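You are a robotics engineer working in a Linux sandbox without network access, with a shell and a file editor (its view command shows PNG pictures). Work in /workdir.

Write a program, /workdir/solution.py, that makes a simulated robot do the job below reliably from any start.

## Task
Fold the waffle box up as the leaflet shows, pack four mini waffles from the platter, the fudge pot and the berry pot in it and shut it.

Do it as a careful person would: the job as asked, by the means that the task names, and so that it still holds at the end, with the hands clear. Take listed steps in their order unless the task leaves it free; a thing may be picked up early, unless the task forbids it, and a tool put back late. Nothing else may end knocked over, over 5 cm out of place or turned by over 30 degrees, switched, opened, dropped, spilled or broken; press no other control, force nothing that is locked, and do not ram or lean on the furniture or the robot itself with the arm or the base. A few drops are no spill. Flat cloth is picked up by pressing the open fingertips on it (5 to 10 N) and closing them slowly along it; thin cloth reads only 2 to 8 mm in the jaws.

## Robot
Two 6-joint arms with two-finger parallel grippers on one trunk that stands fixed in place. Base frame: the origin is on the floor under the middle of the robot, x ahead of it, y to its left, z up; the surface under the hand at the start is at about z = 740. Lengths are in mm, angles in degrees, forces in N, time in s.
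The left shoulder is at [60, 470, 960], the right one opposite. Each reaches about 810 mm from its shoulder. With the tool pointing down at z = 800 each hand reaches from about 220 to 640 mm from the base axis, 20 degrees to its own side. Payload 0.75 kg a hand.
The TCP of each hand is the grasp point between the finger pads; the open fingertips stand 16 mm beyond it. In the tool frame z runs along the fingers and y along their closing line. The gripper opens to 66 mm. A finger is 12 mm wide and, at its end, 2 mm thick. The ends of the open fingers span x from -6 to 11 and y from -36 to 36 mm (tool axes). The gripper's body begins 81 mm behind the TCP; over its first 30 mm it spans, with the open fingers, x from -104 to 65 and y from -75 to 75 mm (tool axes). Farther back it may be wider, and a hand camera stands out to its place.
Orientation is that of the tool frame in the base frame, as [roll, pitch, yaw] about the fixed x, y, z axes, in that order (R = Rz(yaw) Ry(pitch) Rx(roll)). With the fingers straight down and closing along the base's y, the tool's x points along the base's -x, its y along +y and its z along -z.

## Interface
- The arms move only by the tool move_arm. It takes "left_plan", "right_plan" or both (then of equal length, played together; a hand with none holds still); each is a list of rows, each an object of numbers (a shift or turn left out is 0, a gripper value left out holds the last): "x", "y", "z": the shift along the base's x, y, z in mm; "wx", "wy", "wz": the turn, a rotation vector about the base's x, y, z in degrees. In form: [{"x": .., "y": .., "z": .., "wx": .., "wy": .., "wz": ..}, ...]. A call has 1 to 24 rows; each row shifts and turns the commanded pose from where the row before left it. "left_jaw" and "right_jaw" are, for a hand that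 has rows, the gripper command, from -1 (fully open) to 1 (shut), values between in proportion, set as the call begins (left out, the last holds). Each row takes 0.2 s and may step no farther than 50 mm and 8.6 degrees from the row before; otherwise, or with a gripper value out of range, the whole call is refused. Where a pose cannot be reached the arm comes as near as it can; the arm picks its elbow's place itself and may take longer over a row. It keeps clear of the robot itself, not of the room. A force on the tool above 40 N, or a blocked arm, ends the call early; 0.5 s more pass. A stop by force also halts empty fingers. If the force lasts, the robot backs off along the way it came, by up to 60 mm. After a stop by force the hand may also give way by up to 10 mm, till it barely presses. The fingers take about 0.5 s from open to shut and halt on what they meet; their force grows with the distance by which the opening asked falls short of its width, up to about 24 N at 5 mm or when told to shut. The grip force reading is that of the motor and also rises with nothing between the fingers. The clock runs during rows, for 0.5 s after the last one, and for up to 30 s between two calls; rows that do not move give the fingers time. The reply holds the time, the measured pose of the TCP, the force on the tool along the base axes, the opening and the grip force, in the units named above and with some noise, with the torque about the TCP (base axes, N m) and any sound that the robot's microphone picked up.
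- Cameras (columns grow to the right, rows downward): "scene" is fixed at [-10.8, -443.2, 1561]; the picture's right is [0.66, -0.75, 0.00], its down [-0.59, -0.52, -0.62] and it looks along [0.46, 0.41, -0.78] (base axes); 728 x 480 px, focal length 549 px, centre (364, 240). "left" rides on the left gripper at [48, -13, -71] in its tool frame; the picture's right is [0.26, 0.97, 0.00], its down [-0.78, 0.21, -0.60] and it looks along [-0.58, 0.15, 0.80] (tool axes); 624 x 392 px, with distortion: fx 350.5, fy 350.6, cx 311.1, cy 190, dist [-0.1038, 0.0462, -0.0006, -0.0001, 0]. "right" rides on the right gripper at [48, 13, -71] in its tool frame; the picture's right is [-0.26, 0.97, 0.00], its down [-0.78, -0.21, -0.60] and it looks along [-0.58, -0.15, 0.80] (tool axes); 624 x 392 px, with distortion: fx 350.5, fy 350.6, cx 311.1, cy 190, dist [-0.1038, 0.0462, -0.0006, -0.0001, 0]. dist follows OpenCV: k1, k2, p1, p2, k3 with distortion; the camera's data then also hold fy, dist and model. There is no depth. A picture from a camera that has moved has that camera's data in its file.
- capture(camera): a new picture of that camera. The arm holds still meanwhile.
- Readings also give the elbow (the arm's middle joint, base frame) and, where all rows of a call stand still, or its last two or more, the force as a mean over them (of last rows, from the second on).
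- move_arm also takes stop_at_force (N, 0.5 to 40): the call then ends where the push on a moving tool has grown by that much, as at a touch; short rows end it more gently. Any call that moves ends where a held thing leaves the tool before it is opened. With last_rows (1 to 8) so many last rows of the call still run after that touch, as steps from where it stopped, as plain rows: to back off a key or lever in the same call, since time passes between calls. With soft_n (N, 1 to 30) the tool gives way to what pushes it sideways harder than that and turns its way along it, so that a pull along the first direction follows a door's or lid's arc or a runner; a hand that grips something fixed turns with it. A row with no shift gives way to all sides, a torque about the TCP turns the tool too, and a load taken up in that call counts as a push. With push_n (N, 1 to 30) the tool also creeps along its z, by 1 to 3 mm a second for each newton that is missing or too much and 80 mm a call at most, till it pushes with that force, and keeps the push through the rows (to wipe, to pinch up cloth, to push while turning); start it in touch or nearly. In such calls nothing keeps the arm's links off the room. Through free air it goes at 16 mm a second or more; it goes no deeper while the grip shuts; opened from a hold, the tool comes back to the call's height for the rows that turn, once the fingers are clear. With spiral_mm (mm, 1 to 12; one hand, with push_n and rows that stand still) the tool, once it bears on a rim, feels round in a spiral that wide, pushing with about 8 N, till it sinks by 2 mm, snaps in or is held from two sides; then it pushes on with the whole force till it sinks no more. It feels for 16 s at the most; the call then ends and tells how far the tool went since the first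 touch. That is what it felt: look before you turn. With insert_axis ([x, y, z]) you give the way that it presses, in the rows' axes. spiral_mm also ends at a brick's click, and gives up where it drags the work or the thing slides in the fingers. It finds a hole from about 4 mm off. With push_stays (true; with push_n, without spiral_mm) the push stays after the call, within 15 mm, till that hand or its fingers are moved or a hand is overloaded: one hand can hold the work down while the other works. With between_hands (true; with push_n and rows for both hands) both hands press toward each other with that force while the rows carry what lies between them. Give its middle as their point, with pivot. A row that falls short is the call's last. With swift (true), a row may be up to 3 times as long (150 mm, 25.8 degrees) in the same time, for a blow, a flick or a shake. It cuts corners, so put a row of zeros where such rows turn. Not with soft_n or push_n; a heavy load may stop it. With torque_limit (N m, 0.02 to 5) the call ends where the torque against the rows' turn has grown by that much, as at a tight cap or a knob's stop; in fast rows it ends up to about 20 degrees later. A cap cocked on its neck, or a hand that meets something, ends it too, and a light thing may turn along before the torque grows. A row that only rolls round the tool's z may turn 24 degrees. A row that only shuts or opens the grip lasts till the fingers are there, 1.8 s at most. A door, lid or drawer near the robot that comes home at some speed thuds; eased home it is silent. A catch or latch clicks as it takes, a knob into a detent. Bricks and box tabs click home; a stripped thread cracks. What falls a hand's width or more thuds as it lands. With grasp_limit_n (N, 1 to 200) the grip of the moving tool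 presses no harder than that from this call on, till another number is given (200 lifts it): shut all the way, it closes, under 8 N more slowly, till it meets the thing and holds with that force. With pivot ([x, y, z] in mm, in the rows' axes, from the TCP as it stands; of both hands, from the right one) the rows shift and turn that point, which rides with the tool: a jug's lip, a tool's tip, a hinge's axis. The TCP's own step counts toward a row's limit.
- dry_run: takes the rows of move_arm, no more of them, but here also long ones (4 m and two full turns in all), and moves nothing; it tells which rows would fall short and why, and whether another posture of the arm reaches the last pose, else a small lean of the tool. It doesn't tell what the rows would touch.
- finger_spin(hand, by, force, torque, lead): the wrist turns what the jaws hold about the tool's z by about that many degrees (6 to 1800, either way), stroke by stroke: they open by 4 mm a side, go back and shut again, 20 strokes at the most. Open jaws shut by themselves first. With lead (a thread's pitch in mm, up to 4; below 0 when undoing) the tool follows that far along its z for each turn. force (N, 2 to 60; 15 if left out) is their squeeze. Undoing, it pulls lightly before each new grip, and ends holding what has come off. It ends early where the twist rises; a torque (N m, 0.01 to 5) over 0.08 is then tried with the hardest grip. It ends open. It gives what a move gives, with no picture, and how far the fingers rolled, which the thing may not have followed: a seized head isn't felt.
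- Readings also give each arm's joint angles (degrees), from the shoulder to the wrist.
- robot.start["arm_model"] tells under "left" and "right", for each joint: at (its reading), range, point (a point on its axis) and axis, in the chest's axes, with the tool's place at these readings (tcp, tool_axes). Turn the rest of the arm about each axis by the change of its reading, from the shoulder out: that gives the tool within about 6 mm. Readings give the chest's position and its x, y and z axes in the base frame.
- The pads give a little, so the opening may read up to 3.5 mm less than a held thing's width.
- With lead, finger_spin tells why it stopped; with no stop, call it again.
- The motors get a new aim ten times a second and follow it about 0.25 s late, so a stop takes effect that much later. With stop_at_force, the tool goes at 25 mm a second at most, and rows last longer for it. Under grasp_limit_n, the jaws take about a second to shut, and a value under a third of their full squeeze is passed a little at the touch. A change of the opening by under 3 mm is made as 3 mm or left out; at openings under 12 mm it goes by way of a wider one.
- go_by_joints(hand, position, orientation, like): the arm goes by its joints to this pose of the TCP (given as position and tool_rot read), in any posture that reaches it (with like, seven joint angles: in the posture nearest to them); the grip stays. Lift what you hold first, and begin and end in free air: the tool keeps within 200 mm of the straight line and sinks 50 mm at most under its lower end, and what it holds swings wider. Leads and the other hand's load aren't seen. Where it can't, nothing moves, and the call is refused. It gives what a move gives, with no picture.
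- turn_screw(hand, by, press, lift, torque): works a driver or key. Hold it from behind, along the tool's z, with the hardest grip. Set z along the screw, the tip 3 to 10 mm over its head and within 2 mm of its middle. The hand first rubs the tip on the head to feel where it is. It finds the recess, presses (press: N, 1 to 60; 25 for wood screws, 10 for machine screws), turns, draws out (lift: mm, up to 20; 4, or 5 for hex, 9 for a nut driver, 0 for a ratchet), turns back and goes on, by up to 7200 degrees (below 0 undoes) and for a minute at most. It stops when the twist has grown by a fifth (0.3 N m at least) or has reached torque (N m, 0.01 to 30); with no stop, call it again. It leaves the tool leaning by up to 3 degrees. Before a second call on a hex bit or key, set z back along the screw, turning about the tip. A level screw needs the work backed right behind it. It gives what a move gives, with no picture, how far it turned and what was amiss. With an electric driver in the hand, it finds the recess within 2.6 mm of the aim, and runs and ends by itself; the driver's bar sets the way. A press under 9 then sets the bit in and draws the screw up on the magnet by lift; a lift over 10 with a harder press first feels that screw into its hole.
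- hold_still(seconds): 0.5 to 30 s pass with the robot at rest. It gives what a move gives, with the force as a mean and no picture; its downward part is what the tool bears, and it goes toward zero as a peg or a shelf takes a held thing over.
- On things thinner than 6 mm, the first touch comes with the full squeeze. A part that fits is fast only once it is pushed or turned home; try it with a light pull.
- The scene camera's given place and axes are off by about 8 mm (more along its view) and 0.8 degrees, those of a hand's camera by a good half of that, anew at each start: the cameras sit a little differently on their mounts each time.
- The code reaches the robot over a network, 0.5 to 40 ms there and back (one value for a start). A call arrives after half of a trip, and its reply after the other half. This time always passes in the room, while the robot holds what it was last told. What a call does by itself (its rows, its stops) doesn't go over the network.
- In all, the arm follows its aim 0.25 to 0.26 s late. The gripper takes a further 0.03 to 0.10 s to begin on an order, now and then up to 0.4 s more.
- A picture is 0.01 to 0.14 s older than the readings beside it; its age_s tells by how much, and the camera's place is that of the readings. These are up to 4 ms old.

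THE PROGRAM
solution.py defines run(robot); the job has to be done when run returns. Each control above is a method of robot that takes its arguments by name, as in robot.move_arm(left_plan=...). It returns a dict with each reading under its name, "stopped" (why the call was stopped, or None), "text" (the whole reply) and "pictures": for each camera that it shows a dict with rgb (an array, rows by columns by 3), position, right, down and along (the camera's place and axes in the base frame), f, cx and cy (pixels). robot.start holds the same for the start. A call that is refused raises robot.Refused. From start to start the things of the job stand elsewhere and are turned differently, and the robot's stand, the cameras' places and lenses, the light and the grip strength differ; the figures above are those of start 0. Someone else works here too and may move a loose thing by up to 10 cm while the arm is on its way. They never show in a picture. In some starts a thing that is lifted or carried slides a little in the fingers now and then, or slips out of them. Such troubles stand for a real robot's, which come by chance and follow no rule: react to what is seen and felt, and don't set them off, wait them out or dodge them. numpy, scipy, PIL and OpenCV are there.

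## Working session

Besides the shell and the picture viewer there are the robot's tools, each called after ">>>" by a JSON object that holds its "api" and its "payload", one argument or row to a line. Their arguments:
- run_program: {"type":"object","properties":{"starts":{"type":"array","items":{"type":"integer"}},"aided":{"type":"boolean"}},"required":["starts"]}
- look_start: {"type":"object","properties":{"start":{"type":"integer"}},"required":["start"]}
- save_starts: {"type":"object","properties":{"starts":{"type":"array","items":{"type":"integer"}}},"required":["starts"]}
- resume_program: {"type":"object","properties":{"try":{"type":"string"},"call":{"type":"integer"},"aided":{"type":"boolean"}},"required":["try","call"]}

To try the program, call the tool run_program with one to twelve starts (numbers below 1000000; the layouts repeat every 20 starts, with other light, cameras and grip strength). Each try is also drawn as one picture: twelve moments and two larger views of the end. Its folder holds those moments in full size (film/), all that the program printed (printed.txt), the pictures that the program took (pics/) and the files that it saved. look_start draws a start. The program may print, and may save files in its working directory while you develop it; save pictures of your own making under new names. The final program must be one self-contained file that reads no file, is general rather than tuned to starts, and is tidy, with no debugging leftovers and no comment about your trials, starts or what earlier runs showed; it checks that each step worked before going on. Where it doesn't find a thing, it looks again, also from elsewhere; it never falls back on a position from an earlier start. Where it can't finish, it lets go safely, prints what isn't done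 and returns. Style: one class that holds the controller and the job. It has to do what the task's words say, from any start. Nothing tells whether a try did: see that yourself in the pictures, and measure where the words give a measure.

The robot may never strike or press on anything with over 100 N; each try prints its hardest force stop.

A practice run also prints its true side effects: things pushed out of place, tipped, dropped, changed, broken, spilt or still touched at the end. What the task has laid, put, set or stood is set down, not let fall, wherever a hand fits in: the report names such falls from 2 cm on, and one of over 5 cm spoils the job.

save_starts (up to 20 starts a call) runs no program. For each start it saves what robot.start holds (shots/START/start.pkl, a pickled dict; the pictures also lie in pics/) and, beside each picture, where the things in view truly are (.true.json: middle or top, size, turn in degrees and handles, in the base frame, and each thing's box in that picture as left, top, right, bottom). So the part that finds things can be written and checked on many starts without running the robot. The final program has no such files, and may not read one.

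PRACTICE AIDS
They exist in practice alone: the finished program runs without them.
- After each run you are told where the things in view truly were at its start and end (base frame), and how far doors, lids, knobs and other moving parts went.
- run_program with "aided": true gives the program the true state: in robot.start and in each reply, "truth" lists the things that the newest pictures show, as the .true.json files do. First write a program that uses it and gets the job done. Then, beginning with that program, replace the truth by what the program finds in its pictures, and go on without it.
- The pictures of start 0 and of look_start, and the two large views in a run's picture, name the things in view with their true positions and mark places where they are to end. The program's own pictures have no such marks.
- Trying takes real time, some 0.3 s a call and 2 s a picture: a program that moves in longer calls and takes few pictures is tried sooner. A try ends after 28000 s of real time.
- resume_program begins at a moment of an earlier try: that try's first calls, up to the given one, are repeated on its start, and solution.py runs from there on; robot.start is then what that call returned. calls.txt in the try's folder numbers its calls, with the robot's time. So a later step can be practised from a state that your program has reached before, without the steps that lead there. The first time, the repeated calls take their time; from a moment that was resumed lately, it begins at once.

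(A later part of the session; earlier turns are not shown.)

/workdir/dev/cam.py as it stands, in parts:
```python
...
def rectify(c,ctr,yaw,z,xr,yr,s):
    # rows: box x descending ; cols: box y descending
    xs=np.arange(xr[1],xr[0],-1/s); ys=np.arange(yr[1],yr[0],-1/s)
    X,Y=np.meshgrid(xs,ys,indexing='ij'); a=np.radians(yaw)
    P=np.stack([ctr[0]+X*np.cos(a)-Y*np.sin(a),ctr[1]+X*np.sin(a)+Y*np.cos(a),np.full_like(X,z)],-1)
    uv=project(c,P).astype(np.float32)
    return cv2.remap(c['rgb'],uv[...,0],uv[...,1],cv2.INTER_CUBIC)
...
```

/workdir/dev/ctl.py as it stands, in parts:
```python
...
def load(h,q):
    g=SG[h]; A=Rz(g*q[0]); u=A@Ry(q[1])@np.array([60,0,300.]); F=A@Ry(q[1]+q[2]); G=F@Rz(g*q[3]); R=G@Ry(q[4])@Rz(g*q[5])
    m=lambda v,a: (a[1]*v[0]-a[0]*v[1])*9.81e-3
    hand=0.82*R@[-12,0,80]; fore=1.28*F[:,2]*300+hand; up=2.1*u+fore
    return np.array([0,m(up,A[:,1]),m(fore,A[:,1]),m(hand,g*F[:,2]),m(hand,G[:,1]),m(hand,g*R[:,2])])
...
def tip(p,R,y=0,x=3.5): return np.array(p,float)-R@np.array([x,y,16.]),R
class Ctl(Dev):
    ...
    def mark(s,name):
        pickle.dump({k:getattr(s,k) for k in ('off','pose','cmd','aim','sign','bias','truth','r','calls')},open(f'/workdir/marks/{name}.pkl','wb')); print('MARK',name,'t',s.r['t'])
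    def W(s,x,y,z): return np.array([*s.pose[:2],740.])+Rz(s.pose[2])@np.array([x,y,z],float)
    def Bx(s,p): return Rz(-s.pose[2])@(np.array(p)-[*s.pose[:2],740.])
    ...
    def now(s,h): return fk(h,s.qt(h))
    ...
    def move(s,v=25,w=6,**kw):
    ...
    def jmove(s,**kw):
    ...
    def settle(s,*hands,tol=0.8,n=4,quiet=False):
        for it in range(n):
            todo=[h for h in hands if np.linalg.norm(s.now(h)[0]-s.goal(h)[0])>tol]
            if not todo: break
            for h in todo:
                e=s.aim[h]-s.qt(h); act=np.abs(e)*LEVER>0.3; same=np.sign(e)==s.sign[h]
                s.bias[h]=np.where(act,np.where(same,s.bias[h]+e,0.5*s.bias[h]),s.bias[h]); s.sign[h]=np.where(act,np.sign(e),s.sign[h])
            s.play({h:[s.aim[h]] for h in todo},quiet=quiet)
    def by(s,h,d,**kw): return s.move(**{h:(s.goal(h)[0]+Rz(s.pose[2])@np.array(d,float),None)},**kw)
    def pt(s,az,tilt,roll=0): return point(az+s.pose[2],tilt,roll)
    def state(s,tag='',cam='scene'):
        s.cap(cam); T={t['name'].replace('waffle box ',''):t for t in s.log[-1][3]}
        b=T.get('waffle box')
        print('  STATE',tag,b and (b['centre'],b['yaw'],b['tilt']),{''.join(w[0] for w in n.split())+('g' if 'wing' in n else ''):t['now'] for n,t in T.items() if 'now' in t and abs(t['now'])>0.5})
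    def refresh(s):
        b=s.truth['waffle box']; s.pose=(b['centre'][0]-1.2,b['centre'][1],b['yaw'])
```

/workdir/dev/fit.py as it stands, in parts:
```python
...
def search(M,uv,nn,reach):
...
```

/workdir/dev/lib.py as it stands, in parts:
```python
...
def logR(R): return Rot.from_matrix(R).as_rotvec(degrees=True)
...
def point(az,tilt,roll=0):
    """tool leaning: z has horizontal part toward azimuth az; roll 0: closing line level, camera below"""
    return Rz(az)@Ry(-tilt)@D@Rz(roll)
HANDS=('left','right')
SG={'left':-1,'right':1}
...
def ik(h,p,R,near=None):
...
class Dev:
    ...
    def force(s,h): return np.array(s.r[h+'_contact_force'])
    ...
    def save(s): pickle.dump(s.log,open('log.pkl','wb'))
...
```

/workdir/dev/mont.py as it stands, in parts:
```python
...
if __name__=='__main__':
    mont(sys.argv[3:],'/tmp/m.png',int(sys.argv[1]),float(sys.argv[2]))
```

```bash
cd /workdir && ls runs/012_start3 runs/012_start3/pics start0 start0/pics && cat runs/012_start3/printed.txt && cat shots/3/pics/000_scene.true.json | head -c 6000
```

```text
runs/012_start3:
calls.txt
film
film.png
log.pkl
pics
printed.txt
solution.py

runs/012_start3/pics:
000_left.json
000_left.png
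000_right.json
000_right.png
000_scene.json
000_scene.png
010_left.json
010_left.png
013_left.json
013_left.png
019_left.json
019_left.png
022_left.json
022_left.png
029_left.json
029_left.png
032_left.json
032_left.png

start0:
pics

start0/pics:
000_left.json
000_left.png
000_right.json
000_right.png
000_scene.json
000_scene.png
t9.2 l tip [-114.5   20.     2.8] err [1.5 0.  8.5] F [-12   9  24] gap 66.1 q [ 52  41  89  -3  48 -48]
t15.0 l tip [-117.8   18.9    1.9] err [-1.9 -1.1  7.6] F [-15  11  27] gap 58.6 q [ 52  41  89  -3  48 -50]
t16.2 l tip [-107.6   17.1    7. ] err [ 4.  -2.9  5.9] F [-2  2  7] gap 38.3 q [ 48  47  75   6  65 -57]
  STATE (10, -4, 10) ([471.0, 54.0, 741.0], -14.0, 0) {}
  STATE  ([468.0, 55.0, 742.0], -15.0, 0) {}
t21.4 l tip [-113.1   19.2    2.9] err [ 2.9 -0.8 11.6] F [-11   9  26] gap 66.1 q [ 52  40  90  -3  47 -49]
  NOTE stopped in row 1 (left hand) the force on the tool passed its limit at 41 N (the readings are from after the stop); the commanded pose is now the measured one
t23.1 l tip [-117.8   17.7    2.3] err [-0. -0.  0.] F [-1  1  3] gap 50.5 q [ 53  40  90  -4  48 -50]
t24.3 l tip [-106.4   16.     8.3] err [ 5.1 -4.  10.2] F [-4  4  4] gap 53.4 q [ 49  47  76   6  64 -57]
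  STATE (16, -7, 10) ([467.0, 54.0, 741.0], -15.0, 0) {}
  STATE  ([467.0, 54.0, 741.0], -15.0, 0) {}
t29.0 l tip [-109.9   15.8    3.6] err [ 6.  -4.2  9.3] F [-3  2  2] gap 65.8 q [ 52  40  90  -3  46 -48]
t33.3 l tip [-109.3   13.1    3.8] err [ 6.7 -6.9  9.5] F [-2  0  2] gap 0.0 q [ 52  40  89  -3  46 -49]
t34.5 l tip [-105.4   17.5   12.6] err [ 5.5 -2.5  8.6] F [-4  2  1] gap 0.0 q [ 47  50  69   8  73 -59]
  STATE (10, -4, 16) ([499.0, 48.0, 742.0], -12.0, 0) {'lbe': 1.1}
  STATE  ([499.0, 48.0, 742.0], -12.0, 0) {'lbe': 1.1}
MARK a t 36.8
{"time_s": 0.0, "things": [{"name": "waffle box", "centre": [473.0, 55.0, 741.0], "size": [183.0, 193.0, 3.0], "yaw": -14.0, "tilt": 0, "foot_top_z": [740.0, 743.0], "box": [241, 225, 360, 341]}, {"name": "mini waffle", "centre": [399.0, -221.0, 758.0], "size": [52.0, 52.0, 20.0], "yaw": -96.0, "tilt": 0, "foot_top_z": [748.0, 768.0], "box": [450, 251, 488, 288]}, {"name": "waffle box inside", "top": [473.0, 56.0, 743.0], "size": [156.0, 156.0], "yaw": -14.0}, {"name": "mini waffle", "centre": [387.0, -305.0, 758.0], "size": [52.0, 52.0, 20.0], "yaw": -101.0, "tilt": 0, "foot_top_z": [748.0, 768.0], "box": [499, 243, 537, 278]}, {"name": "mini waffle", "centre": [472.0, -317.0, 758.0], "size": [52.0, 52.0, 20.0], "yaw": -95.0, "tilt": 0, "foot_top_z": [748.0, 768.0], "box": [487, 194, 526, 231]}, {"name": "mini waffle", "centre": [484.0, -234.0, 758.0], "size": [52.0, 52.0, 20.0], "yaw": -100.0, "tilt": 0, "foot_top_z": [748.0, 768.0], "box": [440, 203, 476, 238]}, {"name": "fudge pot", "centre": [569.0, -246.0, 764.0], "size": [46.0, 46.0, 32.0], "yaw": -89.0, "tilt": 0, "foot_top_z": [748.0, 780.0], "box": [436, 157, 463, 186]}, {"name": "berry pot", "centre": [557.0, -329.0, 764.0], "size": [46.0, 46.0, 32.0], "yaw": -109.0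, "tilt": 0, "foot_top_z": [748.0, 780.0], "box": [483, 149, 511, 178]}, {"name": "waffle box left side", "centre": [359.0, 84.0, 741.0], "moves": "turns", "axis": [0.25, 0.97, 0.0], "pivot": [384.0, 77.0, 741.0], "now": 0.0, "shut_open": [90.0, 0.0], "box": [245, 332, 361, 365]}, {"name": "waffle box left front ear", "centre": [329.0, -35.0, 741.0], "handles": [[333.0, -60.0, 741.0]], "moves": "turns", "axis": [-0.97, 0.25, 0.0], "pivot": [336.0, -6.0, 741.0], "now": -0.0, "shut_open": [90.0, 0.0], "box": [358, 331, 396, 361]}, {"name": "platter", "centre": [477.0, -275.0, 744.0], "size": [160.0, 260.0, 8.0], "yaw": -98.0, "tilt": 0, "foot_top_z": [740.0, 748.0], "box": [422, 143, 543, 300]}, {"name": "waffle box front wall", "centre": [442.0, -64.0, 741.0], "moves": "turns", "axis": [-0.97, 0.25, 0.0], "pivot": [449.0, -39.0, 741.0], "now": -0.0, "shut_open": [90.0, 0.0], "box": [353, 222, 392, 332]}, {"name": "waffle box wall top", "centre": [435.0, -92.0, 741.0], "moves": "turns", "axis": [-0.97, 0.25, 0.0], "pivot": [436.0, -88.0, 741.0], "now": -0.0, "shut_open": [90.0, 0.0], "box": [383, 225, 395, 328]}, {"name": "waffle box inner wall", "centre": [428.0, -119.0, 741.0], "handles": [[424.0, -136.0, 741.0]], "moves": "turns", "axis": [-0.97, 0.25, 0.0], "pivot": [435.0, -95.0, 741.0], "now": 0.0, "shut_open": [90.0, 0.0], "box": [386, 224, 425, 327]}, {"name": "waffle box left back ear", "centre": [389.0, 202.0, 741.0], "handles": [[405.0, 220.0, 741.0]], "moves": "turns", "axis": [0.97, -0.25, 0.0], "pivot": [381.0, 174.0, 741.0], "now": 0.0, "shut_open": [90.0, 0.0], "box": [211, 342, 247, 372]}, {"name": "waffle box back wall", "centre": [503.0, 173.0, 741.0], "moves": "turns", "axis": [0.97, -0.25, 0.0], "pivot": [496.0, 148.0, 741.0], "now": -0.0, "shut_open":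 [90.0, 0.0], "box": [211, 233, 244, 342]}]}
```

View /workdir/start0/pics/000_scene.png

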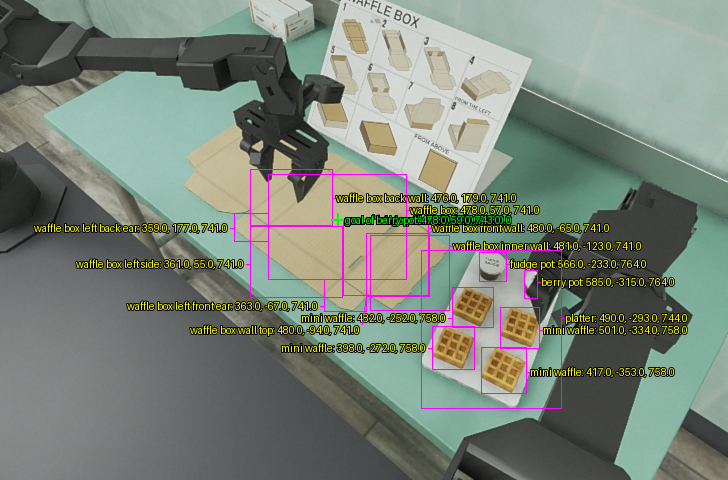

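```bash
cd /workdir && cat > solution.py <<'EOF'
import sys; sys.path.insert(0,'/workdir/dev')
from ctl import *
def run(robot):
    d=Ctl(robot); W=d.W
    RL=point(-45,15,0); RR=point(65,35,0)
    a=(0,170); b=(0,-40)
    d.jmove(left=tip(W(*a,60),RL),right=tip(W(*b,60),RR),left_jaw=1,right_jaw=1,quiet=True)
    d.move(left=tip(W(*a,12),RL),right=tip(W(*b,14),RR),quiet=True)
    d.move(left=tip(W(*a,1.5),RL),right=tip(W(*b,3),RR),v=4)
    d.state('pressed')
    d.pose=(395,55,0)
    d.move(left=tip(W(*a,1.5),RL),right=tip(W(*b,3),RR),v=8)
    d.move(left=tip(W(*a,70),RL),right=tip(W(*b,70),RR),quiet=True)
    d.state('dragged'); d.refresh()
    RL=d.pt(-20,40,90)
    d.jmove(left=tip(W(-160,20,60),RL)); d.state()
    d.mark('a')
    d.save()
EOF
```

```text
(no output)
```

>>> {"api": "run_program", "payload": {
  "starts": [3],
  "aided": true
}}

```text
start 3: the program ran to its end; ended at 16 s after 11 calls; force stops 0; side effects: none; picture: runs/013_start3/film.png
truly, at the start (base frame, mm): waffle box middle [473.0, 55.0, 741.0], turned -14.0 degrees; mini waffle middle [399.0, -221.0, 758.0], turned -96.0 degrees; waffle box inside top [473.0, 56.0, 743.0], turned -14.0 degrees; mini waffle middle [387.0, -305.0, 758.0], turned -101.0 degrees; mini waffle middle [472.0, -317.0, 758.0], turned -95.0 degrees; mini waffle middle [484.0, -234.0, 758.0], turned -100.0 degrees; fudge pot middle [569.0, -246.0, 764.0], turned -89.0 degrees; berry pot middle [557.0, -329.0, 764.0], turned -109.0 degrees; waffle box left side middle [359.0, 84.0, 741.0], turned to 0.0 degrees (shut 90.0, open 0.0); waffle box left front ear middle [329.0, -35.0, 741.0], turned to -0.0 degrees (shut 90.0, open 0.0); platter middle [477.0, -275.0, 744.0], turned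 -98.0 degrees; waffle box front wall middle [442.0, -64.0, 741.0], turned to -0.0 degrees (shut 90.0, open 0.0); waffle box wall top middle [435.0, -92.0, 741.0], turned to -0.0 degrees (shut 90.0, open 0.0); waffle box inner wall middle [428.0, -119.0, 741.0], turned to 0.0 degrees (shut 90.0, open 0.0); waffle box left back ear middle [389.0, 202.0, 741.0], turned to 0.0 degrees (shut 90.0, open 0.0); waffle box back wall middle [503.0, 173.0, 741.0], turned to -0.0 degrees (shut 90.0, open 0.0)
truly, at the end (base frame, mm): waffle box middle [419.0, 54.0, 741.0], turned -9.0 degrees; mini waffle middle [399.0, -221.0, 758.0], turned -96.0 degrees; waffle box inside top [420.0, 56.0, 743.0], turned -9.0 degrees; mini waffle middle [387.0, -305.0, 758.0], turned -101.0 degrees; mini waffle middle [472.0, -317.0, 758.0], turned -95.0 degrees; mini waffle middle [484.0, -234.0, 758.0], turned -100.0 degrees; fudge pot middle [569.0, -246.0, 764.0], turned -89.0 degrees; berry pot middle [557.0, -329.0, 764.0], turned -109.0 degrees; waffle box left side middle [303.0, 72.0, 742.0], turned to 0.0 degrees (shut 90.0, open 0.0); waffle box left back ear middle [322.0, 193.0, 742.0], turned to 0.1 degrees (shut 90.0, open 0.0); waffle box front wall middle [400.0, -67.0, 742.0], turned to 0.0 degrees (shut 90.0, open 0.0); waffle box wall top middle [396.0, -95.0, 742.0], turned to -0.0 degrees (shut 90.0, open 0.0); waffle box left front ear middle [285.0, -49.0, 742.0], turned to 0.0 degrees (shut 90.0, open 0.0); waffle box inner wall middle [392.0, -123.0, 742.0], turned to -0.0 degrees (shut 90.0, open 0.0); waffle box right side middle [535.0, 36.0, 742.0], turned to 0.0 degrees (shut 90.0, open 0.0); waffle box back wall middle [438.0, 175.0, 741.0], turned to -0.0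 degrees (shut 90.0, open 0.0)
truly, parts that move: waffle box left side turns from 90 (shut) to 0 (open) degrees: 0 at the start, 0 to 0 on the way, 0 at the end; waffle box left front ear turns from 90 (shut) to 0 (open) degrees: -0 at the start, -0 to -0 on the way, 0 at the end; waffle box front wall turns from 90 (shut) to 0 (open) degrees: -0 at the start, -0 to -0 on the way, 0 at the end; waffle box wall top turns from 90 (shut) to 0 (open) degrees: -0 at the start, -0 to -0 on the way, -0 at the end; waffle box inner wall turns from 90 (shut) to 0 (open) degrees: 0 at the start, 0 to 0 on the way, -0 at the end; waffle box left back ear turns from 90 (shut) to 0 (open) degrees: 0 at the start, 0 to 0.1 on the way, 0.1 at the end; waffle box back wall turns from 90 (shut) to 0 (open) degrees: -0 at the start, -0 to -0 on the way, -0 at the end; waffle box left lid wing turns from 90 (shut) to 0 (open) degrees: 0 at the start, 0 to 0.1 on the way, 0.1 at the end
t8.1 l tip [  2.5 172.6   4.8] err [2.5 2.6 3.3] F [-5  2  6] gap 0.0 q [ 27  41  90   7  35 -21]
t8.1 r tip [ -0.2 -37.3   7.9] err [-0.2  2.7  4.9] F [-3 -6  6] gap 0.0 q [ 48  52  74  24  22 -38]
  STATE pressed ([474.0, 55.0, 741.0], -15.0, 0) {}
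t11.9 l tip [  5.3 170.4   4.8] err [5.3 0.4 3.3] F [ 4 -1  1] gap 0.0 q [ 35  28 117   6  19 -14]
t11.9 r tip [  5.8 -39.6   8.1] err [5.8 0.4 5.1] F [2 1 0] gap 0.0 q [ 54  45  89  28  13 -38]
  STATE dragged ([419.0, 54.0, 741.0], -9.0, 0) {}
  NOTE left hand out of reach, approached as far as the arm can row 11 (row 11: the arm would meet the robot's body; short by 24.0 mm and 7.0 degrees)
t15.8 l tip [-130.7   58.8   56.2] err [29.3 38.8 -3.8] F [0 0 1] gap 0.0 q [ 69  20 126 -72  28  31]
  STATE  ([419.0, 54.0, 741.0], -9.0, 0) {}
MARK a t 15.8
```

View /workdir/runs/013_start3/film.png

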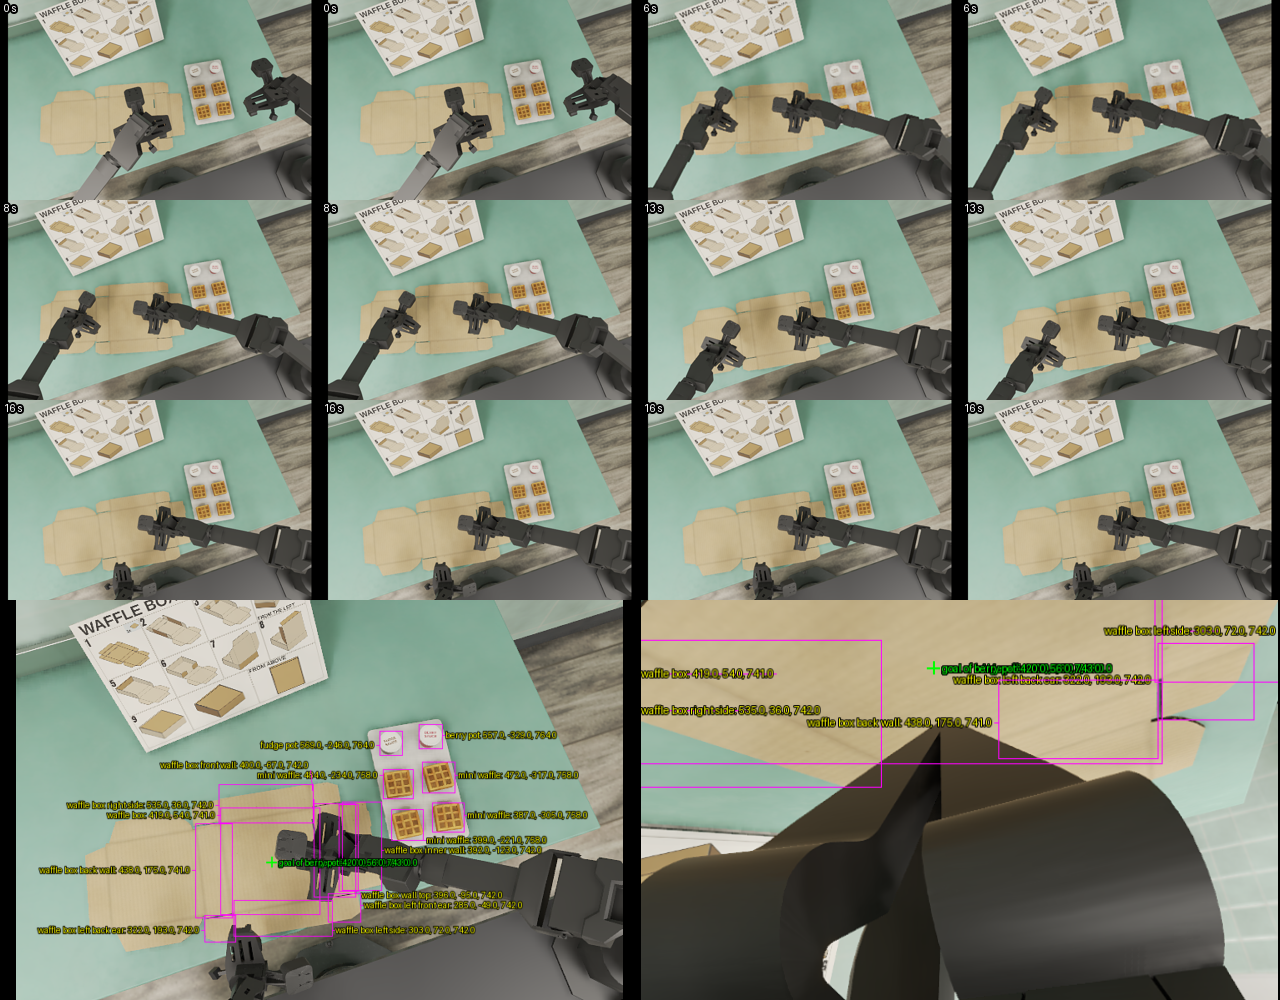

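```bash
cd /workdir && cat > dev/t6.py <<'EOF'
import sys; sys.path.insert(0,'/workdir/dev')
from cam import *
ims=[]
for S in range(20):
    c=load(f'/workdir/shots/{S}/pics/000_scene.png')
    im=rectify(c,(0,0),0,740,(100,900),(-600,600),0.27).copy()
    for x in (200,300,400,500,600,700):
        r=int((900-x)*0.27); im[r,::4]=(255,0,0)
    for y in range(-400,401,200):
        r=int((600-y)*0.27); im[::4,r]=(255,0,0)
    cv2.putText(im,str(S),(3,14),0,0.5,(0,0,255),2)
    ims.append(im)
W=np.vstack([np.hstack(ims[i:i+4]) for i in range(0,20,4)])
Image.fromarray(W).save('/tmp/m.png')
EOF
python3 dev/t6.py
cat > solution.py <<'EOF'
import sys; sys.path.insert(0,'/workdir/dev')
from ctl import *
def run(robot):
    d=Ctl(robot)
    for h in HANDS:
      g=-SG[h]
      for az,tilt in ((0,0),(0,20),(-30,30),(-45,45),(-60,45),(-60,70),(-75,60),(-75,85),(-90,45)):
        out=[]
        for y in (150,50,-50):
            R=point(az*g,tilt,0); p,_=tip([380,y*g,745],R); p0,R0=d.cmd[h]
            def row(a,b,A,B): return dict(zip(('x','y','z','wx','wy','wz'),map(float,np.r_[b-a,logR(B@A.T)])))
            rows=[row(p0,p,R0,R)]+[{'x':-12.}]*20
            t=robot.dry_run(**{h+'_plan':rows})['text']
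            import re
            m=re.search(r'row (\d+)',t)
            out.append((y*g,380-12*(int(m.group(1))-1) if m else None, 'body' if 'body' in t else ''))
        print(h,az*g,tilt,out)
      print(t)
EOF
```

```text
(no output)
```

>>> {"api": "run_program", "payload": {
  "starts": [3],
  "aided": true
}}

```text
start 3: the program ran to its end; ended at 4 s after 56 calls; force stops 0; side effects: none; picture: runs/014_start3/film.png
truly, at the start (base frame, mm): waffle box middle [473.0, 55.0, 741.0], turned -14.0 degrees; mini waffle middle [399.0, -221.0, 758.0], turned -96.0 degrees; waffle box inside top [473.0, 56.0, 743.0], turned -14.0 degrees; mini waffle middle [387.0, -305.0, 758.0], turned -101.0 degrees; mini waffle middle [472.0, -317.0, 758.0], turned -95.0 degrees; mini waffle middle [484.0, -234.0, 758.0], turned -100.0 degrees; fudge pot middle [569.0, -246.0, 764.0], turned -89.0 degrees; berry pot middle [557.0, -329.0, 764.0], turned -109.0 degrees; waffle box left side middle [359.0, 84.0, 741.0], turned to 0.0 degrees (shut 90.0, open 0.0); waffle box left front ear middle [329.0, -35.0, 741.0], turned to -0.0 degrees (shut 90.0, open 0.0); platter middle [477.0, -275.0, 744.0], turned -98.0 degrees; waffle box front wall middle [442.0, -64.0, 741.0], turned to -0.0 degrees (shut 90.0, open 0.0); waffle box wall top middle [435.0, -92.0, 741.0], turned to -0.0 degrees (shut 90.0, open 0.0); waffle box inner wall middle [428.0, -119.0, 741.0], turned to 0.0 degrees (shut 90.0, open 0.0); waffle box left back ear middle [389.0, 202.0, 741.0], turned to 0.0 degrees (shut 90.0, open 0.0); waffle box back wall middle [503.0, 173.0, 741.0], turned to -0.0 degrees (shut 90.0, open 0.0)
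truly, at the end (base frame, mm): waffle box middle [473.0, 55.0, 741.0], turned -14.0 degrees; mini waffle middle [399.0, -221.0, 758.0], turned -96.0 degrees; waffle box inside top [473.0, 56.0, 743.0], turned -14.0 degrees; mini waffle middle [387.0, -305.0, 758.0], turned -101.0 degrees; mini waffle middle [472.0, -317.0, 758.0], turned -95.0 degrees; mini waffle middle [484.0, -234.0, 758.0], turned -100.0 degrees; fudge pot middle [569.0, -246.0, 764.0], turned -89.0 degrees; berry pot middle [557.0, -329.0, 764.0], turned -109.0 degrees; waffle box left lid wing middle [429.0, 316.0, 741.0], turned to 0.0 degrees (shut 90.0, open 0.0); waffle box left back ear middle [389.0, 202.0, 741.0], turned to 0.0 degrees (shut 90.0, open 0.0); platter middle [477.0, -275.0, 744.0], turned -98.0 degrees; waffle box lid middle [532.0, 287.0, 741.0], turned to 0.0 degrees (shut 90.0, open 0.0); waffle box back wall middle [503.0, 173.0, 741.0], turned to -0.0 degrees (shut 90.0, open 0.0); waffle box inner wall middle [428.0, -119.0, 741.0], turned to 0.0 degrees (shut 90.0, open 0.0); waffle box left side middle [359.0, 84.0, 741.0], turned to 0.0 degrees (shut 90.0, open 0.0); waffle box lid flap middle [559.0, 396.0, 741.0], turned to 0.0 degrees (shut 90.0, open 0.0)
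truly, parts that move: waffle box left side turns from 90 (shut) to 0 (open) degrees: 0 at the start, 0 to 0 on the way, 0 at the end; waffle box left front ear turns from 90 (shut) to 0 (open) degrees: -0 at the start, -0 to -0 on the way, -0 at the end; waffle box front wall turns from 90 (shut) to 0 (open) degrees: -0 at the start, -0 to -0 on the way, -0 at the end; waffle box wall top turns from 90 (shut) to 0 (open) degrees: -0 at the start, -0 to -0 on the way, -0 at the end; waffle box inner wall turns from 90 (shut) to 0 (open) degrees: 0 at the start, 0 to 0 on the way, 0 at the end; waffle box left back ear turns from 90 (shut) to 0 (open) degrees: 0 at the start, 0 to 0 on the way, 0 at the end; waffle box back wall turns from 90 (shut) to 0 (open) degrees: -0 at the start, -0 to -0 on the way, -0 at the end; waffle box left lid wing turns from 90 (shut) to 0 (open) degrees: 0 at the start, 0 to 0 on the way, 0 at the end
left 0 0 [(150, 224, 'body'), (50, 224, 'body'), (-50, 380, '')]
left 0 20 [(150, 260, 'body'), (50, 260, 'body'), (-50, 260, 'body')]
left -30 30 [(150, 272, 'body'), (50, 272, 'body'), (-50, 272, 'body')]
left -45 45 [(150, 380, ''), (50, 284, 'body'), (-50, 284, 'body')]
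left -60 45 [(150, 284, 'body'), (50, 380, ''), (-50, 284, 'body')]
left -60 70 [(150, 380, ''), (50, 296, 'body'), (-50, 380, '')]
left -75 60 [(150, 320, ''), (50, 272, 'body'), (-50, 272, 'body')]
left -75 85 [(150, 380, ''), (50, 344, ''), (-50, 380, '')]
left -90 45 [(150, 248, 'body'), (50, 248, 'body'), (-50, 248, 'body')]
left hand would fall short: row 12, 13, 14, 15, 16, 17, 18, 19, 20, 21 (row 12: the arm would meet the robot's body; short by 6.0 mm and 0.0 degrees; no clear posture reaches the last pose from here)
right 0 0 [(-150, 224, 'body'), (-50, 224, 'body'), (50, 380, '')]
right 0 20 [(-150, 260, 'body'), (-50, 260, 'body'), (50, 260, 'body')]
right 30 30 [(-150, 272, 'body'), (-50, 272, 'body'), (50, 272, 'body')]
right 45 45 [(-150, 380, ''), (-50, 284, 'body'), (50, 284, 'body')]
right 60 45 [(-150, 284, 'body'), (-50, 380, ''), (50, 284, 'body')]
right 60 70 [(-150, 380, ''), (-50, 296, 'body'), (50, 380, '')]
right 75 60 [(-150, 320, ''), (-50, 272, 'body'), (50, 272, 'body')]
right 75 85 [(-150, 380, ''), (-50, 344, ''), (50, 380, '')]
right 90 45 [(-150, 248, 'body'), (-50, 248, 'body'), (50, 248, 'body')]
right hand would fall short: row 12, 13, 14, 15, 16, 17, 18, 19, 20, 21 (row 12: the arm would meet the robot's body; short by 6.0 mm and 0.0 degrees; no clear posture reaches the last pose from here)
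```

View /tmp/m.png

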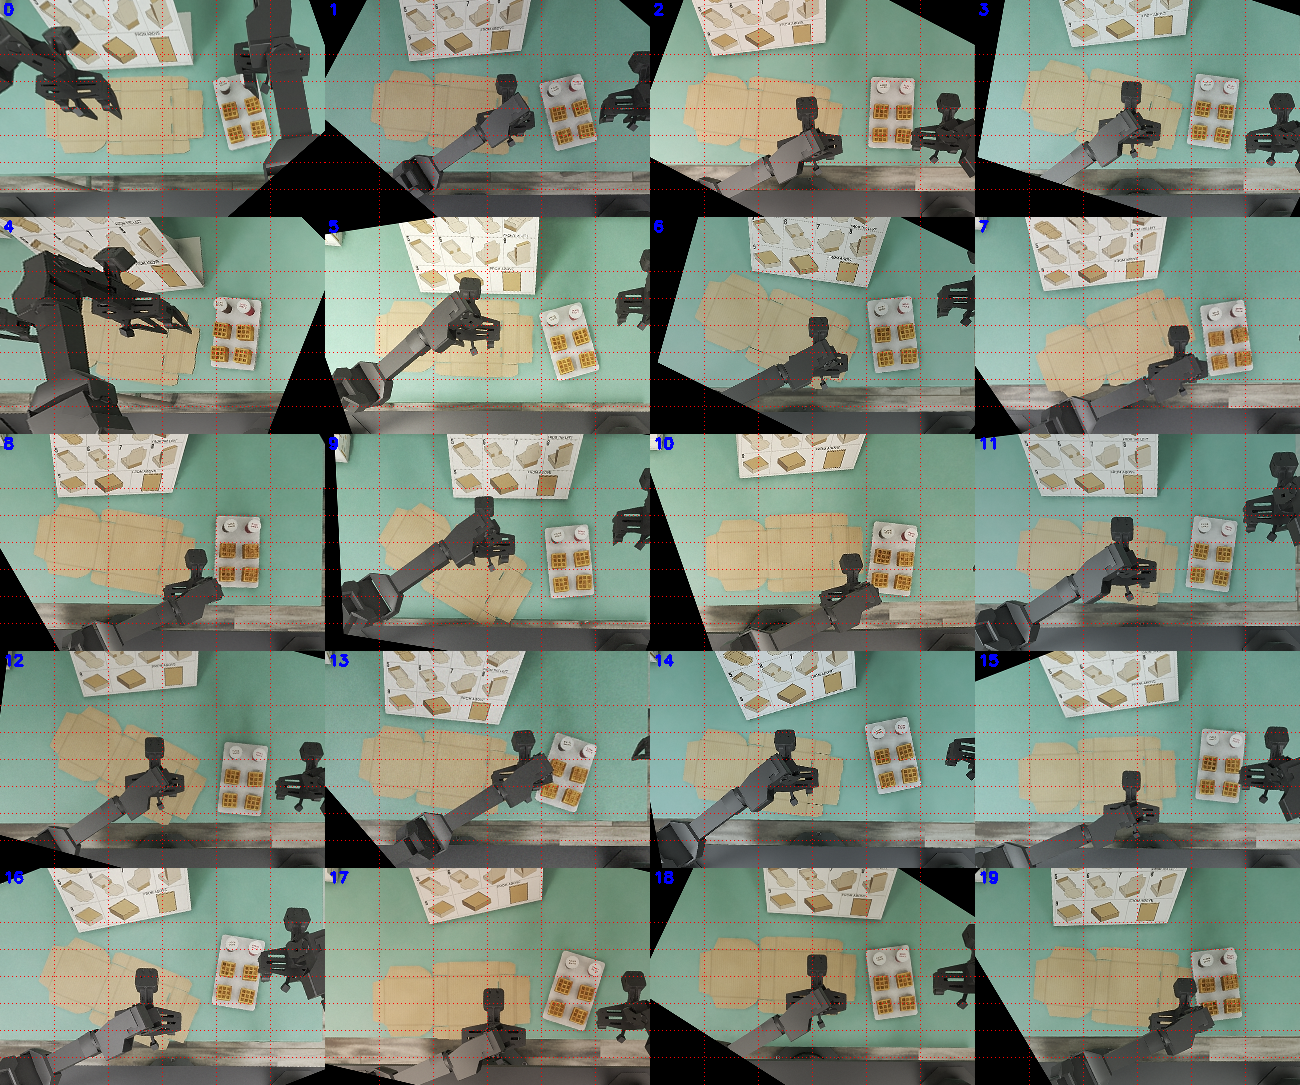

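```bash
cd /workdir
cat >> dev/ctl.py <<'EOF'
    def spat(s,x,y,z,az,tilt,roll=90,gap=66):
        R=s.pt(az,tilt,roll); return tip(s.W(x,y,z),R,y=-np.sign(R[2,1])*gap/2,x=1.5)
    def low(s,h):
        p,R=s.now(h); return s.Bx(p+R@[1.5,-np.sign(R[2,1])*s.r[h+'_finger_gap']/2,16])
EOF
cat > /tmp/a.py <<'EOF'
import sys; sys.path.insert(0,'/workdir/dev')
from ctl import *
d=Ctl.__new__(Ctl); d.pose=(471.65,54.9,-14.12)
for az in (0,-20):
  for tilt in (30,45,55):
    for roll in (90,-90):
        print(az,tilt,roll,ik('left',*d.spat(-147,30,0,az,tilt,roll)))
for az,tilt,roll in ((80,35,0),(90,40,0),(180,20,0),(135,30,0)):
    print(ik('right',*tip(d.W(0,-20,3),d.pt(az,tilt,roll))))
EOF
python3 /tmp/a.py
```

```text
0 30 90 [ 59.1  31.6 111.7 -56.6  25.    4.8]
0 30 -90 [  58.7   31.4  112.3  -57.1   24.7 -174.9]
0 45 90 [ 64.8  32.6 119.2 -96.4  33.4  48.5]
0 45 -90 [  64.5   32.4  119.8  -97.2   33.3 -130.9]
0 55 90 [  68.5   35.7  122.3 -108.7   44.7   64.2]
0 55 -90 [  68.2   35.5  122.8 -109.4   44.7 -115.2]
-20 30 90 [ 55.6  29.9 115.5 -59.3  12.3 -12.5]
-20 30 -90 [ 55.2  29.8 115.8 -59.6  12.  167.5]
-20 45 90 [  58.8   30.1  125.6 -134.9   24.7   65.7]
-20 45 -90 [  58.4   30.   125.8 -135.9   24.7 -113.7]
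-20 55 90 [  61.1   33.2  130.2 -145.2   40.7   78.5]
-20 55 -90 [  60.6   33.1  130.5 -146.    40.8 -101.1]
[ 47.9  54.9  67.6  24.1  25.7 -36.8]
[ 45.   55.5  69.   46.   27.3 -67.2]
None
None
```

```bash
cd /workdir && cat > solution.py <<'EOF'
import sys; sys.path.insert(0,'/workdir/dev')
from ctl import *
def run(robot):
    d=Ctl(robot); W=d.W
    RR=d.pt(90,40,0)
    d.jmove(left=d.spat(-150,40,60,0,45),right=tip(W(20,-40,60),RR),left_jaw=-1,right_jaw=-1,quiet=True)
    d.move(right=tip(W(20,-40,14),RR),quiet=True)
    d.move(right=tip(W(20,-40,2),RR),v=4)
    for tilt,push in ((45,4),(45,8),(55,6),(30,6)):
        S=lambda x,z: d.spat(x,40,z,0,tilt)
        d.move(left=S(-147,12),quiet=True); d.settle('left',quiet=True)
        d.move(left=S(-147,0.5),v=3,quiet=True); print('down',d.low('left'),d.force('left'))
        d.move(left=S(-142.5+push,1.5),v=2,quiet=True); print('push',d.low('left'),d.force('left'))
        d.move(left=[S(-142.5+push+1,10),S(-142.5+push+6,22)],v=6,quiet=True); print('lift',d.low('left'),d.force('left'))
        d.state((tilt,push),'left')
        if d.truth['left side']['now']>10: break
        d.by('left',(0,0,20),quiet=True); d.refresh()
    d.mark('a')
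    d.save()
EOF
```

```text
(no output)
```

>>> {"api": "run_program", "payload": {
  "starts": [3],
  "aided": true
}}

```text
start 3: the program ran to its end; ended at 45 s after 42 calls; force stops 0; side effects: wx box is still touched; picture: runs/015_start3/film.png
truly, at the start (base frame, mm): waffle box middle [473.0, 55.0, 741.0], turned -14.0 degrees; mini waffle middle [399.0, -221.0, 758.0], turned -96.0 degrees; waffle box inside top [473.0, 56.0, 743.0], turned -14.0 degrees; mini waffle middle [387.0, -305.0, 758.0], turned -101.0 degrees; mini waffle middle [472.0, -317.0, 758.0], turned -95.0 degrees; mini waffle middle [484.0, -234.0, 758.0], turned -100.0 degrees; fudge pot middle [569.0, -246.0, 764.0], turned -89.0 degrees; berry pot middle [557.0, -329.0, 764.0], turned -109.0 degrees; waffle box left side middle [359.0, 84.0, 741.0], turned to 0.0 degrees (shut 90.0, open 0.0); waffle box left front ear middle [329.0, -35.0, 741.0], turned to -0.0 degrees (shut 90.0, open 0.0); platter middle [477.0, -275.0, 744.0], turned -98.0 degrees; waffle box front wall middle [442.0, -64.0, 741.0], turned to -0.0 degrees (shut 90.0, open 0.0); waffle box wall top middle [435.0, -92.0, 741.0], turned to -0.0 degrees (shut 90.0, open 0.0); waffle box inner wall middle [428.0, -119.0, 741.0], turned to 0.0 degrees (shut 90.0, open 0.0); waffle box left back ear middle [389.0, 202.0, 741.0], turned to 0.0 degrees (shut 90.0, open 0.0); waffle box back wall middle [503.0, 173.0, 741.0], turned to -0.0 degrees (shut 90.0, open 0.0)
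truly, at the end (base frame, mm): waffle box middle [483.0, 55.0, 741.0], turned -17.0 degrees; mini waffle middle [399.0, -221.0, 758.0], turned -96.0 degrees; waffle box inside top [484.0, 57.0, 743.0], turned -17.0 degrees; mini waffle middle [387.0, -305.0, 758.0], turned -101.0 degrees; mini waffle middle [472.0, -317.0, 758.0], turned -95.0 degrees; mini waffle middle [484.0, -234.0, 758.0], turned -100.0 degrees; fudge pot middle [569.0, -246.0, 764.0], turned -89.0 degrees; berry pot middle [557.0, -329.0, 764.0], turned -109.0 degrees; waffle box left side middle [371.0, 89.0, 742.0], turned to 0.7 degrees (shut 90.0, open 0.0); waffle box front wall middle [448.0, -62.0, 742.0], turned to 0.0 degrees (shut 90.0, open 0.0); waffle box wall top middle [439.0, -90.0, 742.0], turned to -0.0 degrees (shut 90.0, open 0.0); waffle box left back ear middle [407.0, 205.0, 742.0], turned to 0.0 degrees (shut 90.0, open 0.0); waffle box right side middle [596.0, 21.0, 742.0], turned to 0.0 degrees (shut 90.0, open 0.0); waffle box right front ear middle [560.0, -96.0, 742.0], turned to 0.0 degrees (shut 90.0, open 0.0); waffle box inner wall middle [431.0, -117.0, 742.0], turned to -0.0 degrees (shut 90.0, open 0.0); waffle box left front ear middle [336.0, -28.0, 742.0], turned to 0.0 degrees (shut 90.0, open 0.0)
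truly, parts that move: waffle box left side turns from 90 (shut) to 0 (open) degrees: 0 at the start, 0 to 0.7 on the way, 0.7 at the end; waffle box left front ear turns from 90 (shut) to 0 (open) degrees: -0 at the start, -0 to -0 on the way, 0 at the end; waffle box front wall turns from 90 (shut) to 0 (open) degrees: -0 at the start, -0 to -0 on the way, 0 at the end; waffle box wall top turns from 90 (shut) to 0 (open) degrees: -0 at the start, -0 to -0 on the way, -0 at the end; waffle box inner wall turns from 90 (shut) to 0 (open) degrees: 0 at the start, 0 to 0 on the way, -0 at the end; waffle box left back ear turns from 90 (shut) to 0 (open) degrees: 0 at the start, 0 to 0 on the way, 0 at the end; waffle box back wall turns from 90 (shut) to 0 (open) degrees: -0 at the start, -0 to -0 on the way, 0 at the end; waffle box left lid wing turns from 90 (shut) to 0 (open) degrees: 0 at the start, 0 to 0 on the way, 0 at the end
t9.4 r tip [ 19.7 -35.2   8.7] err [-0.3  4.8  6.7] F [-3 -5  7] gap 66.1 q [ 43  54  71  46  28 -70]
down [-146.1   40.2    2.2] [-5.2  5.6  9.1]
push [-143.1   37.5    2.2] [-8.8  7.  11.5]
lift [-132.9   40.8   20.6] [ 0.2 -0.6 -3.6]
  STATE (45, 4) ([475.0, 58.0, 741.0], -14.0, 0) {}
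down [-144.7   41.1    2.4] [-4.3  5.2  6. ]
push [-135.8   36.2    2.4] [-4.6  3.7  5.9]
lift [-127.8   40.9   20.8] [-0.7  0.8 -2.8]
  STATE (45, 8) ([479.0, 56.0, 741.0], -16.0, 0) {}
down [-146.1   40.5    2.2] [-3.3  4.2  4.9]
push [-138.3   35.7    2.2] [-3.8  3.1  4.2]
lift [-129.9   40.3   21.5] [ 0.5  0.4 -3. ]
  STATE (55, 6) ([482.0, 55.0, 741.0], -17.0, 0) {}
down [-146.3   41.6    1.5] [-3.1  2.1  4.4]
push [-140.1   38.7    1.8] [-6.3  5.7  6.6]
lift [-132.3   41.    20.4] [ 0.5 -0.1 -3.4]
  STATE (30, 6) ([483.0, 55.0, 741.0], -17.0, 0) {'ls': 0.7}
MARK a t 45.5
```

```bash
cd /workdir && cat > solution.py <<'EOF'
import sys; sys.path.insert(0,'/workdir/dev')
from ctl import *
def run(robot):
    d=Ctl(robot); W=d.W
    def P(x,z,a,gap=66,y=20):  # inner fingertip at x,z ; a: outer finger raised by a
        B=Rz(d.pose[2]); R0=d.pt(-90,0,0); sg=np.sign((B.T@R0)[0,1])
        return tip(W(x,y,z),B@Ry(a)@B.T@R0,y=sg*gap/2,x=1.5)
    def rep(tag):
        p,R=d.now('left'); g=d.r['left_finger_gap']
        print(tag,'t',d.r['t'],[d.Bx(p+R@[1.5,s*g/2,16]) for s in (1,-1)],'F',(Rz(-d.pose[2])@d.force('left')).round(),'gap',g,d.r['left_finger_force'])
    d.jmove(left=P(-80,80,-2),left_jaw=-1,quiet=True)
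    for z,gap,a0 in ((-1,58,-2),(-3,57,-2)):
        d.move(left=P(-81,12,a0),quiet=True); d.settle('left',quiet=True); rep('above')
        d.move(left=P(-81,z,a0),v=4,quiet=True); rep('down')
        d.state('','left')
        d.move(left=(None,None),left_jaw=1-gap/33,hold=1,quiet=True); rep('shut')
        d.state('','left')
        for a in (2,6,12,20):
            d.move(left=P(-81,z,a),quiet=True); rep(a)
            d.state('','left')
        if d.truth['left side']['now']>10: break
        d.move(left=P(-81,40,0),quiet=True); d.move(left=(None,None),left_jaw=-1,quiet=True); d.state('','left'); d.refresh()
    d.mark('a')
    d.save()
EOF
```

```text
(no output)
```

>>> {"api": "run_program", "payload": {
  "starts": [3],
  "aided": true
}}

```text
start 3: the program ran to its end; ended at 28 s after 40 calls; force stops 0; side effects: none; picture: runs/016_start3/film.png
truly, at the start (base frame, mm): waffle box middle [473.0, 55.0, 741.0], turned -14.0 degrees; mini waffle middle [399.0, -221.0, 758.0], turned -96.0 degrees; waffle box inside top [473.0, 56.0, 743.0], turned -14.0 degrees; mini waffle middle [387.0, -305.0, 758.0], turned -101.0 degrees; mini waffle middle [472.0, -317.0, 758.0], turned -95.0 degrees; mini waffle middle [484.0, -234.0, 758.0], turned -100.0 degrees; fudge pot middle [569.0, -246.0, 764.0], turned -89.0 degrees; berry pot middle [557.0, -329.0, 764.0], turned -109.0 degrees; waffle box left side middle [359.0, 84.0, 741.0], turned to 0.0 degrees (shut 90.0, open 0.0); waffle box left front ear middle [329.0, -35.0, 741.0], turned to -0.0 degrees (shut 90.0, open 0.0); platter middle [477.0, -275.0, 744.0], turned -98.0 degrees; waffle box front wall middle [442.0, -64.0, 741.0], turned to -0.0 degrees (shut 90.0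, open 0.0); waffle box wall top middle [435.0, -92.0, 741.0], turned to -0.0 degrees (shut 90.0, open 0.0); waffle box inner wall middle [428.0, -119.0, 741.0], turned to 0.0 degrees (shut 90.0, open 0.0); waffle box left back ear middle [389.0, 202.0, 741.0], turned to 0.0 degrees (shut 90.0, open 0.0); waffle box back wall middle [503.0, 173.0, 741.0], turned to -0.0 degrees (shut 90.0, open 0.0)
truly, at the end (base frame, mm): waffle box middle [472.0, 53.0, 742.0], turned -14.0 degrees; mini waffle middle [399.0, -221.0, 758.0], turned -96.0 degrees; waffle box inside top [473.0, 55.0, 743.0], turned -14.0 degrees; mini waffle middle [387.0, -305.0, 758.0], turned -101.0 degrees; mini waffle middle [472.0, -317.0, 758.0], turned -95.0 degrees; mini waffle middle [484.0, -234.0, 758.0], turned -100.0 degrees; fudge pot middle [569.0, -246.0, 764.0], turned -89.0 degrees; berry pot middle [557.0, -329.0, 764.0], turned -109.0 degrees; waffle box left side middle [359.0, 82.0, 742.0], turned to 0.3 degrees (shut 90.0, open 0.0); waffle box left back ear middle [389.0, 200.0, 742.0], turned to 0.0 degrees (shut 90.0, open 0.0); waffle box left front ear middle [329.0, -37.0, 742.0], turned to -0.0 degrees (shut 90.0, open 0.0); waffle box back wall middle [502.0, 171.0, 742.0], turned to -0.0 degrees (shut 90.0, open 0.0); waffle box front wall middle [442.0, -66.0, 742.0], turned to 0.0 degrees (shut 90.0, open 0.0); waffle box wall top middle [435.0, -94.0, 742.0], turned to -0.0 degrees (shut 90.0, open 0.0); waffle box left lid wing middle [428.0, 315.0, 742.0], turned to 0.0 degrees (shut 90.0, open 0.0); waffle box inner wall middle [428.0, -121.0, 742.0], turned to -0.0 degrees (shut 90.0, open 0.0)
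truly, parts that move: waffle box left side turns from 90 (shut) to 0 (open) degrees: 0 at the start, 0 to 5.8 on the way, 0.3 at the end; waffle box left front ear turns from 90 (shut) to 0 (open) degrees: -0 at the start, -0 to -0 on the way, -0 at the end; waffle box front wall turns from 90 (shut) to 0 (open) degrees: -0 at the start, -0 to -0 on the way, 0 at the end; waffle box wall top turns from 90 (shut) to 0 (open) degrees: -0 at the start, -0 to -0 on the way, -0 at the end; waffle box inner wall turns from 90 (shut) to 0 (open) degrees: 0 at the start, 0 to 0 on the way, -0 at the end; waffle box left back ear turns from 90 (shut) to 0 (open) degrees: 0 at the start, 0 to 0 on the way, 0 at the end; waffle box back wall turns from 90 (shut) to 0 (open) degrees: -0 at the start, -0 to 0.1 on the way, -0 at the end; waffle box left lid wing turns from 90 (shut) to 0 (open) degrees: 0 at the start, 0 to 0 on the way, 0 at the end
above t 10.8 [array([-80.4,  19.8,  12.1]), array([-146.5,   19.7,    9.5])] F [0. 0. 1.] gap 66.1 0.0
down t 12.1 [array([-79.4,  19.2,   3.7]), array([-145.5,   18.5,    0.9])] F [-4.  3.  7.] gap 66.1 0.0
  STATE  ([474.0, 54.0, 741.0], -14.0, 0) {}
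shut t 13.1 [array([-82.3,  18.6,   3.5]), array([-140.8,   18. ,    0.9])] F [-5.  4.  8.] gap 58.6 1.7
  STATE  ([473.0, 54.0, 741.0], -14.0, 0) {}
2 t 13.8 [array([-82. ,  18.3,   3.8]), array([-140.3,   18.2,    5.1])] F [-3.  2.  3.] gap 58.3 0.0
  STATE  ([473.0, 54.0, 741.0], -14.0, 0) {'ls': 1.3}
6 t 14.6 [array([-82.2,  18.1,   3.9]), array([-140.2,   18.2,    9.3])] F [-3.  2.  4.] gap 58.3 0.4
  STATE  ([473.0, 54.0, 741.0], -14.0, 0) {'ls': 1.3}
12 t 15.6 [array([-81.9,  18.3,   4.2]), array([-138.7,   18.3,   15.7])] F [-3.  3.  4.] gap 58.0 0.6
  STATE  ([473.0, 54.0, 741.0], -14.0, 0) {'ls': 1.3}
20 t 16.5 [array([-82.2,  18.5,   4.6]), array([-136.9,   18.8,   23.9])] F [-3.  2.  5.] gap 58.0 0.3
  STATE  ([473.0, 54.0, 741.0], -14.0, 0) {'ls': 1.3}
  STATE  ([472.0, 55.0, 741.0], -14.0, 0) {'ls': 1.3}
above t 20.4 [array([-81.3,  19.5,  11.5]), array([-147.4,   19.5,    9.2])] F [-1. -0.  2.] gap 66.1 0.1
down t 21.8 [array([-78. ,  20. ,   3.7]), array([-144. ,   19.7,    0.9])] F [-6.  3. 14.] gap 66.1 0.0
  STATE  ([475.0, 52.0, 741.0], -14.0, 0) {'ls': 1.3}
shut t 22.9 [array([-80.4,  19.4,   3.6]), array([-138.7,   19.2,    0.8])] F [-4.  4. 13.] gap 58.3 4.2
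  STATE  ([473.0, 52.0, 741.0], -14.0, 0) {'ls': 1.1}
2 t 23.7 [array([-80.2,  19.3,   3.6]), array([-138.4,   19.2,    4.9])] F [-5.  3. 10.] gap 58.3 3.0
  STATE  ([473.0, 52.0, 741.0], -14.0, 0) {'ls': 5.8}
6 t 24.4 [array([-80.3,  19.4,   3.7]), array([-136.8,   19.4,    8.9])] F [-4.  2.  8.] gap 56.8 0.0
  STATE  ([473.0, 52.0, 741.0], -14.0, 0) {}
12 t 25.2 [array([-80.6,  19.6,   4.3]), array([-136.4,   19.4,   15.2])] F [-3.  3.  6.] gap 56.8 0.0
  STATE  ([473.0, 52.0, 741.0], -14.0, 0) {}
20 t 26.2 [array([-80.1,  19.2,   4. ]), array([-133.8,   18.9,   22.7])] F [-3.  3.  7.] gap 56.8 0.0
  STATE  ([473.0, 52.0, 741.0], -14.0, 0) {}
  STATE  ([472.0, 53.0, 742.0], -14.0, 0) {}
MARK a t 28.4
```

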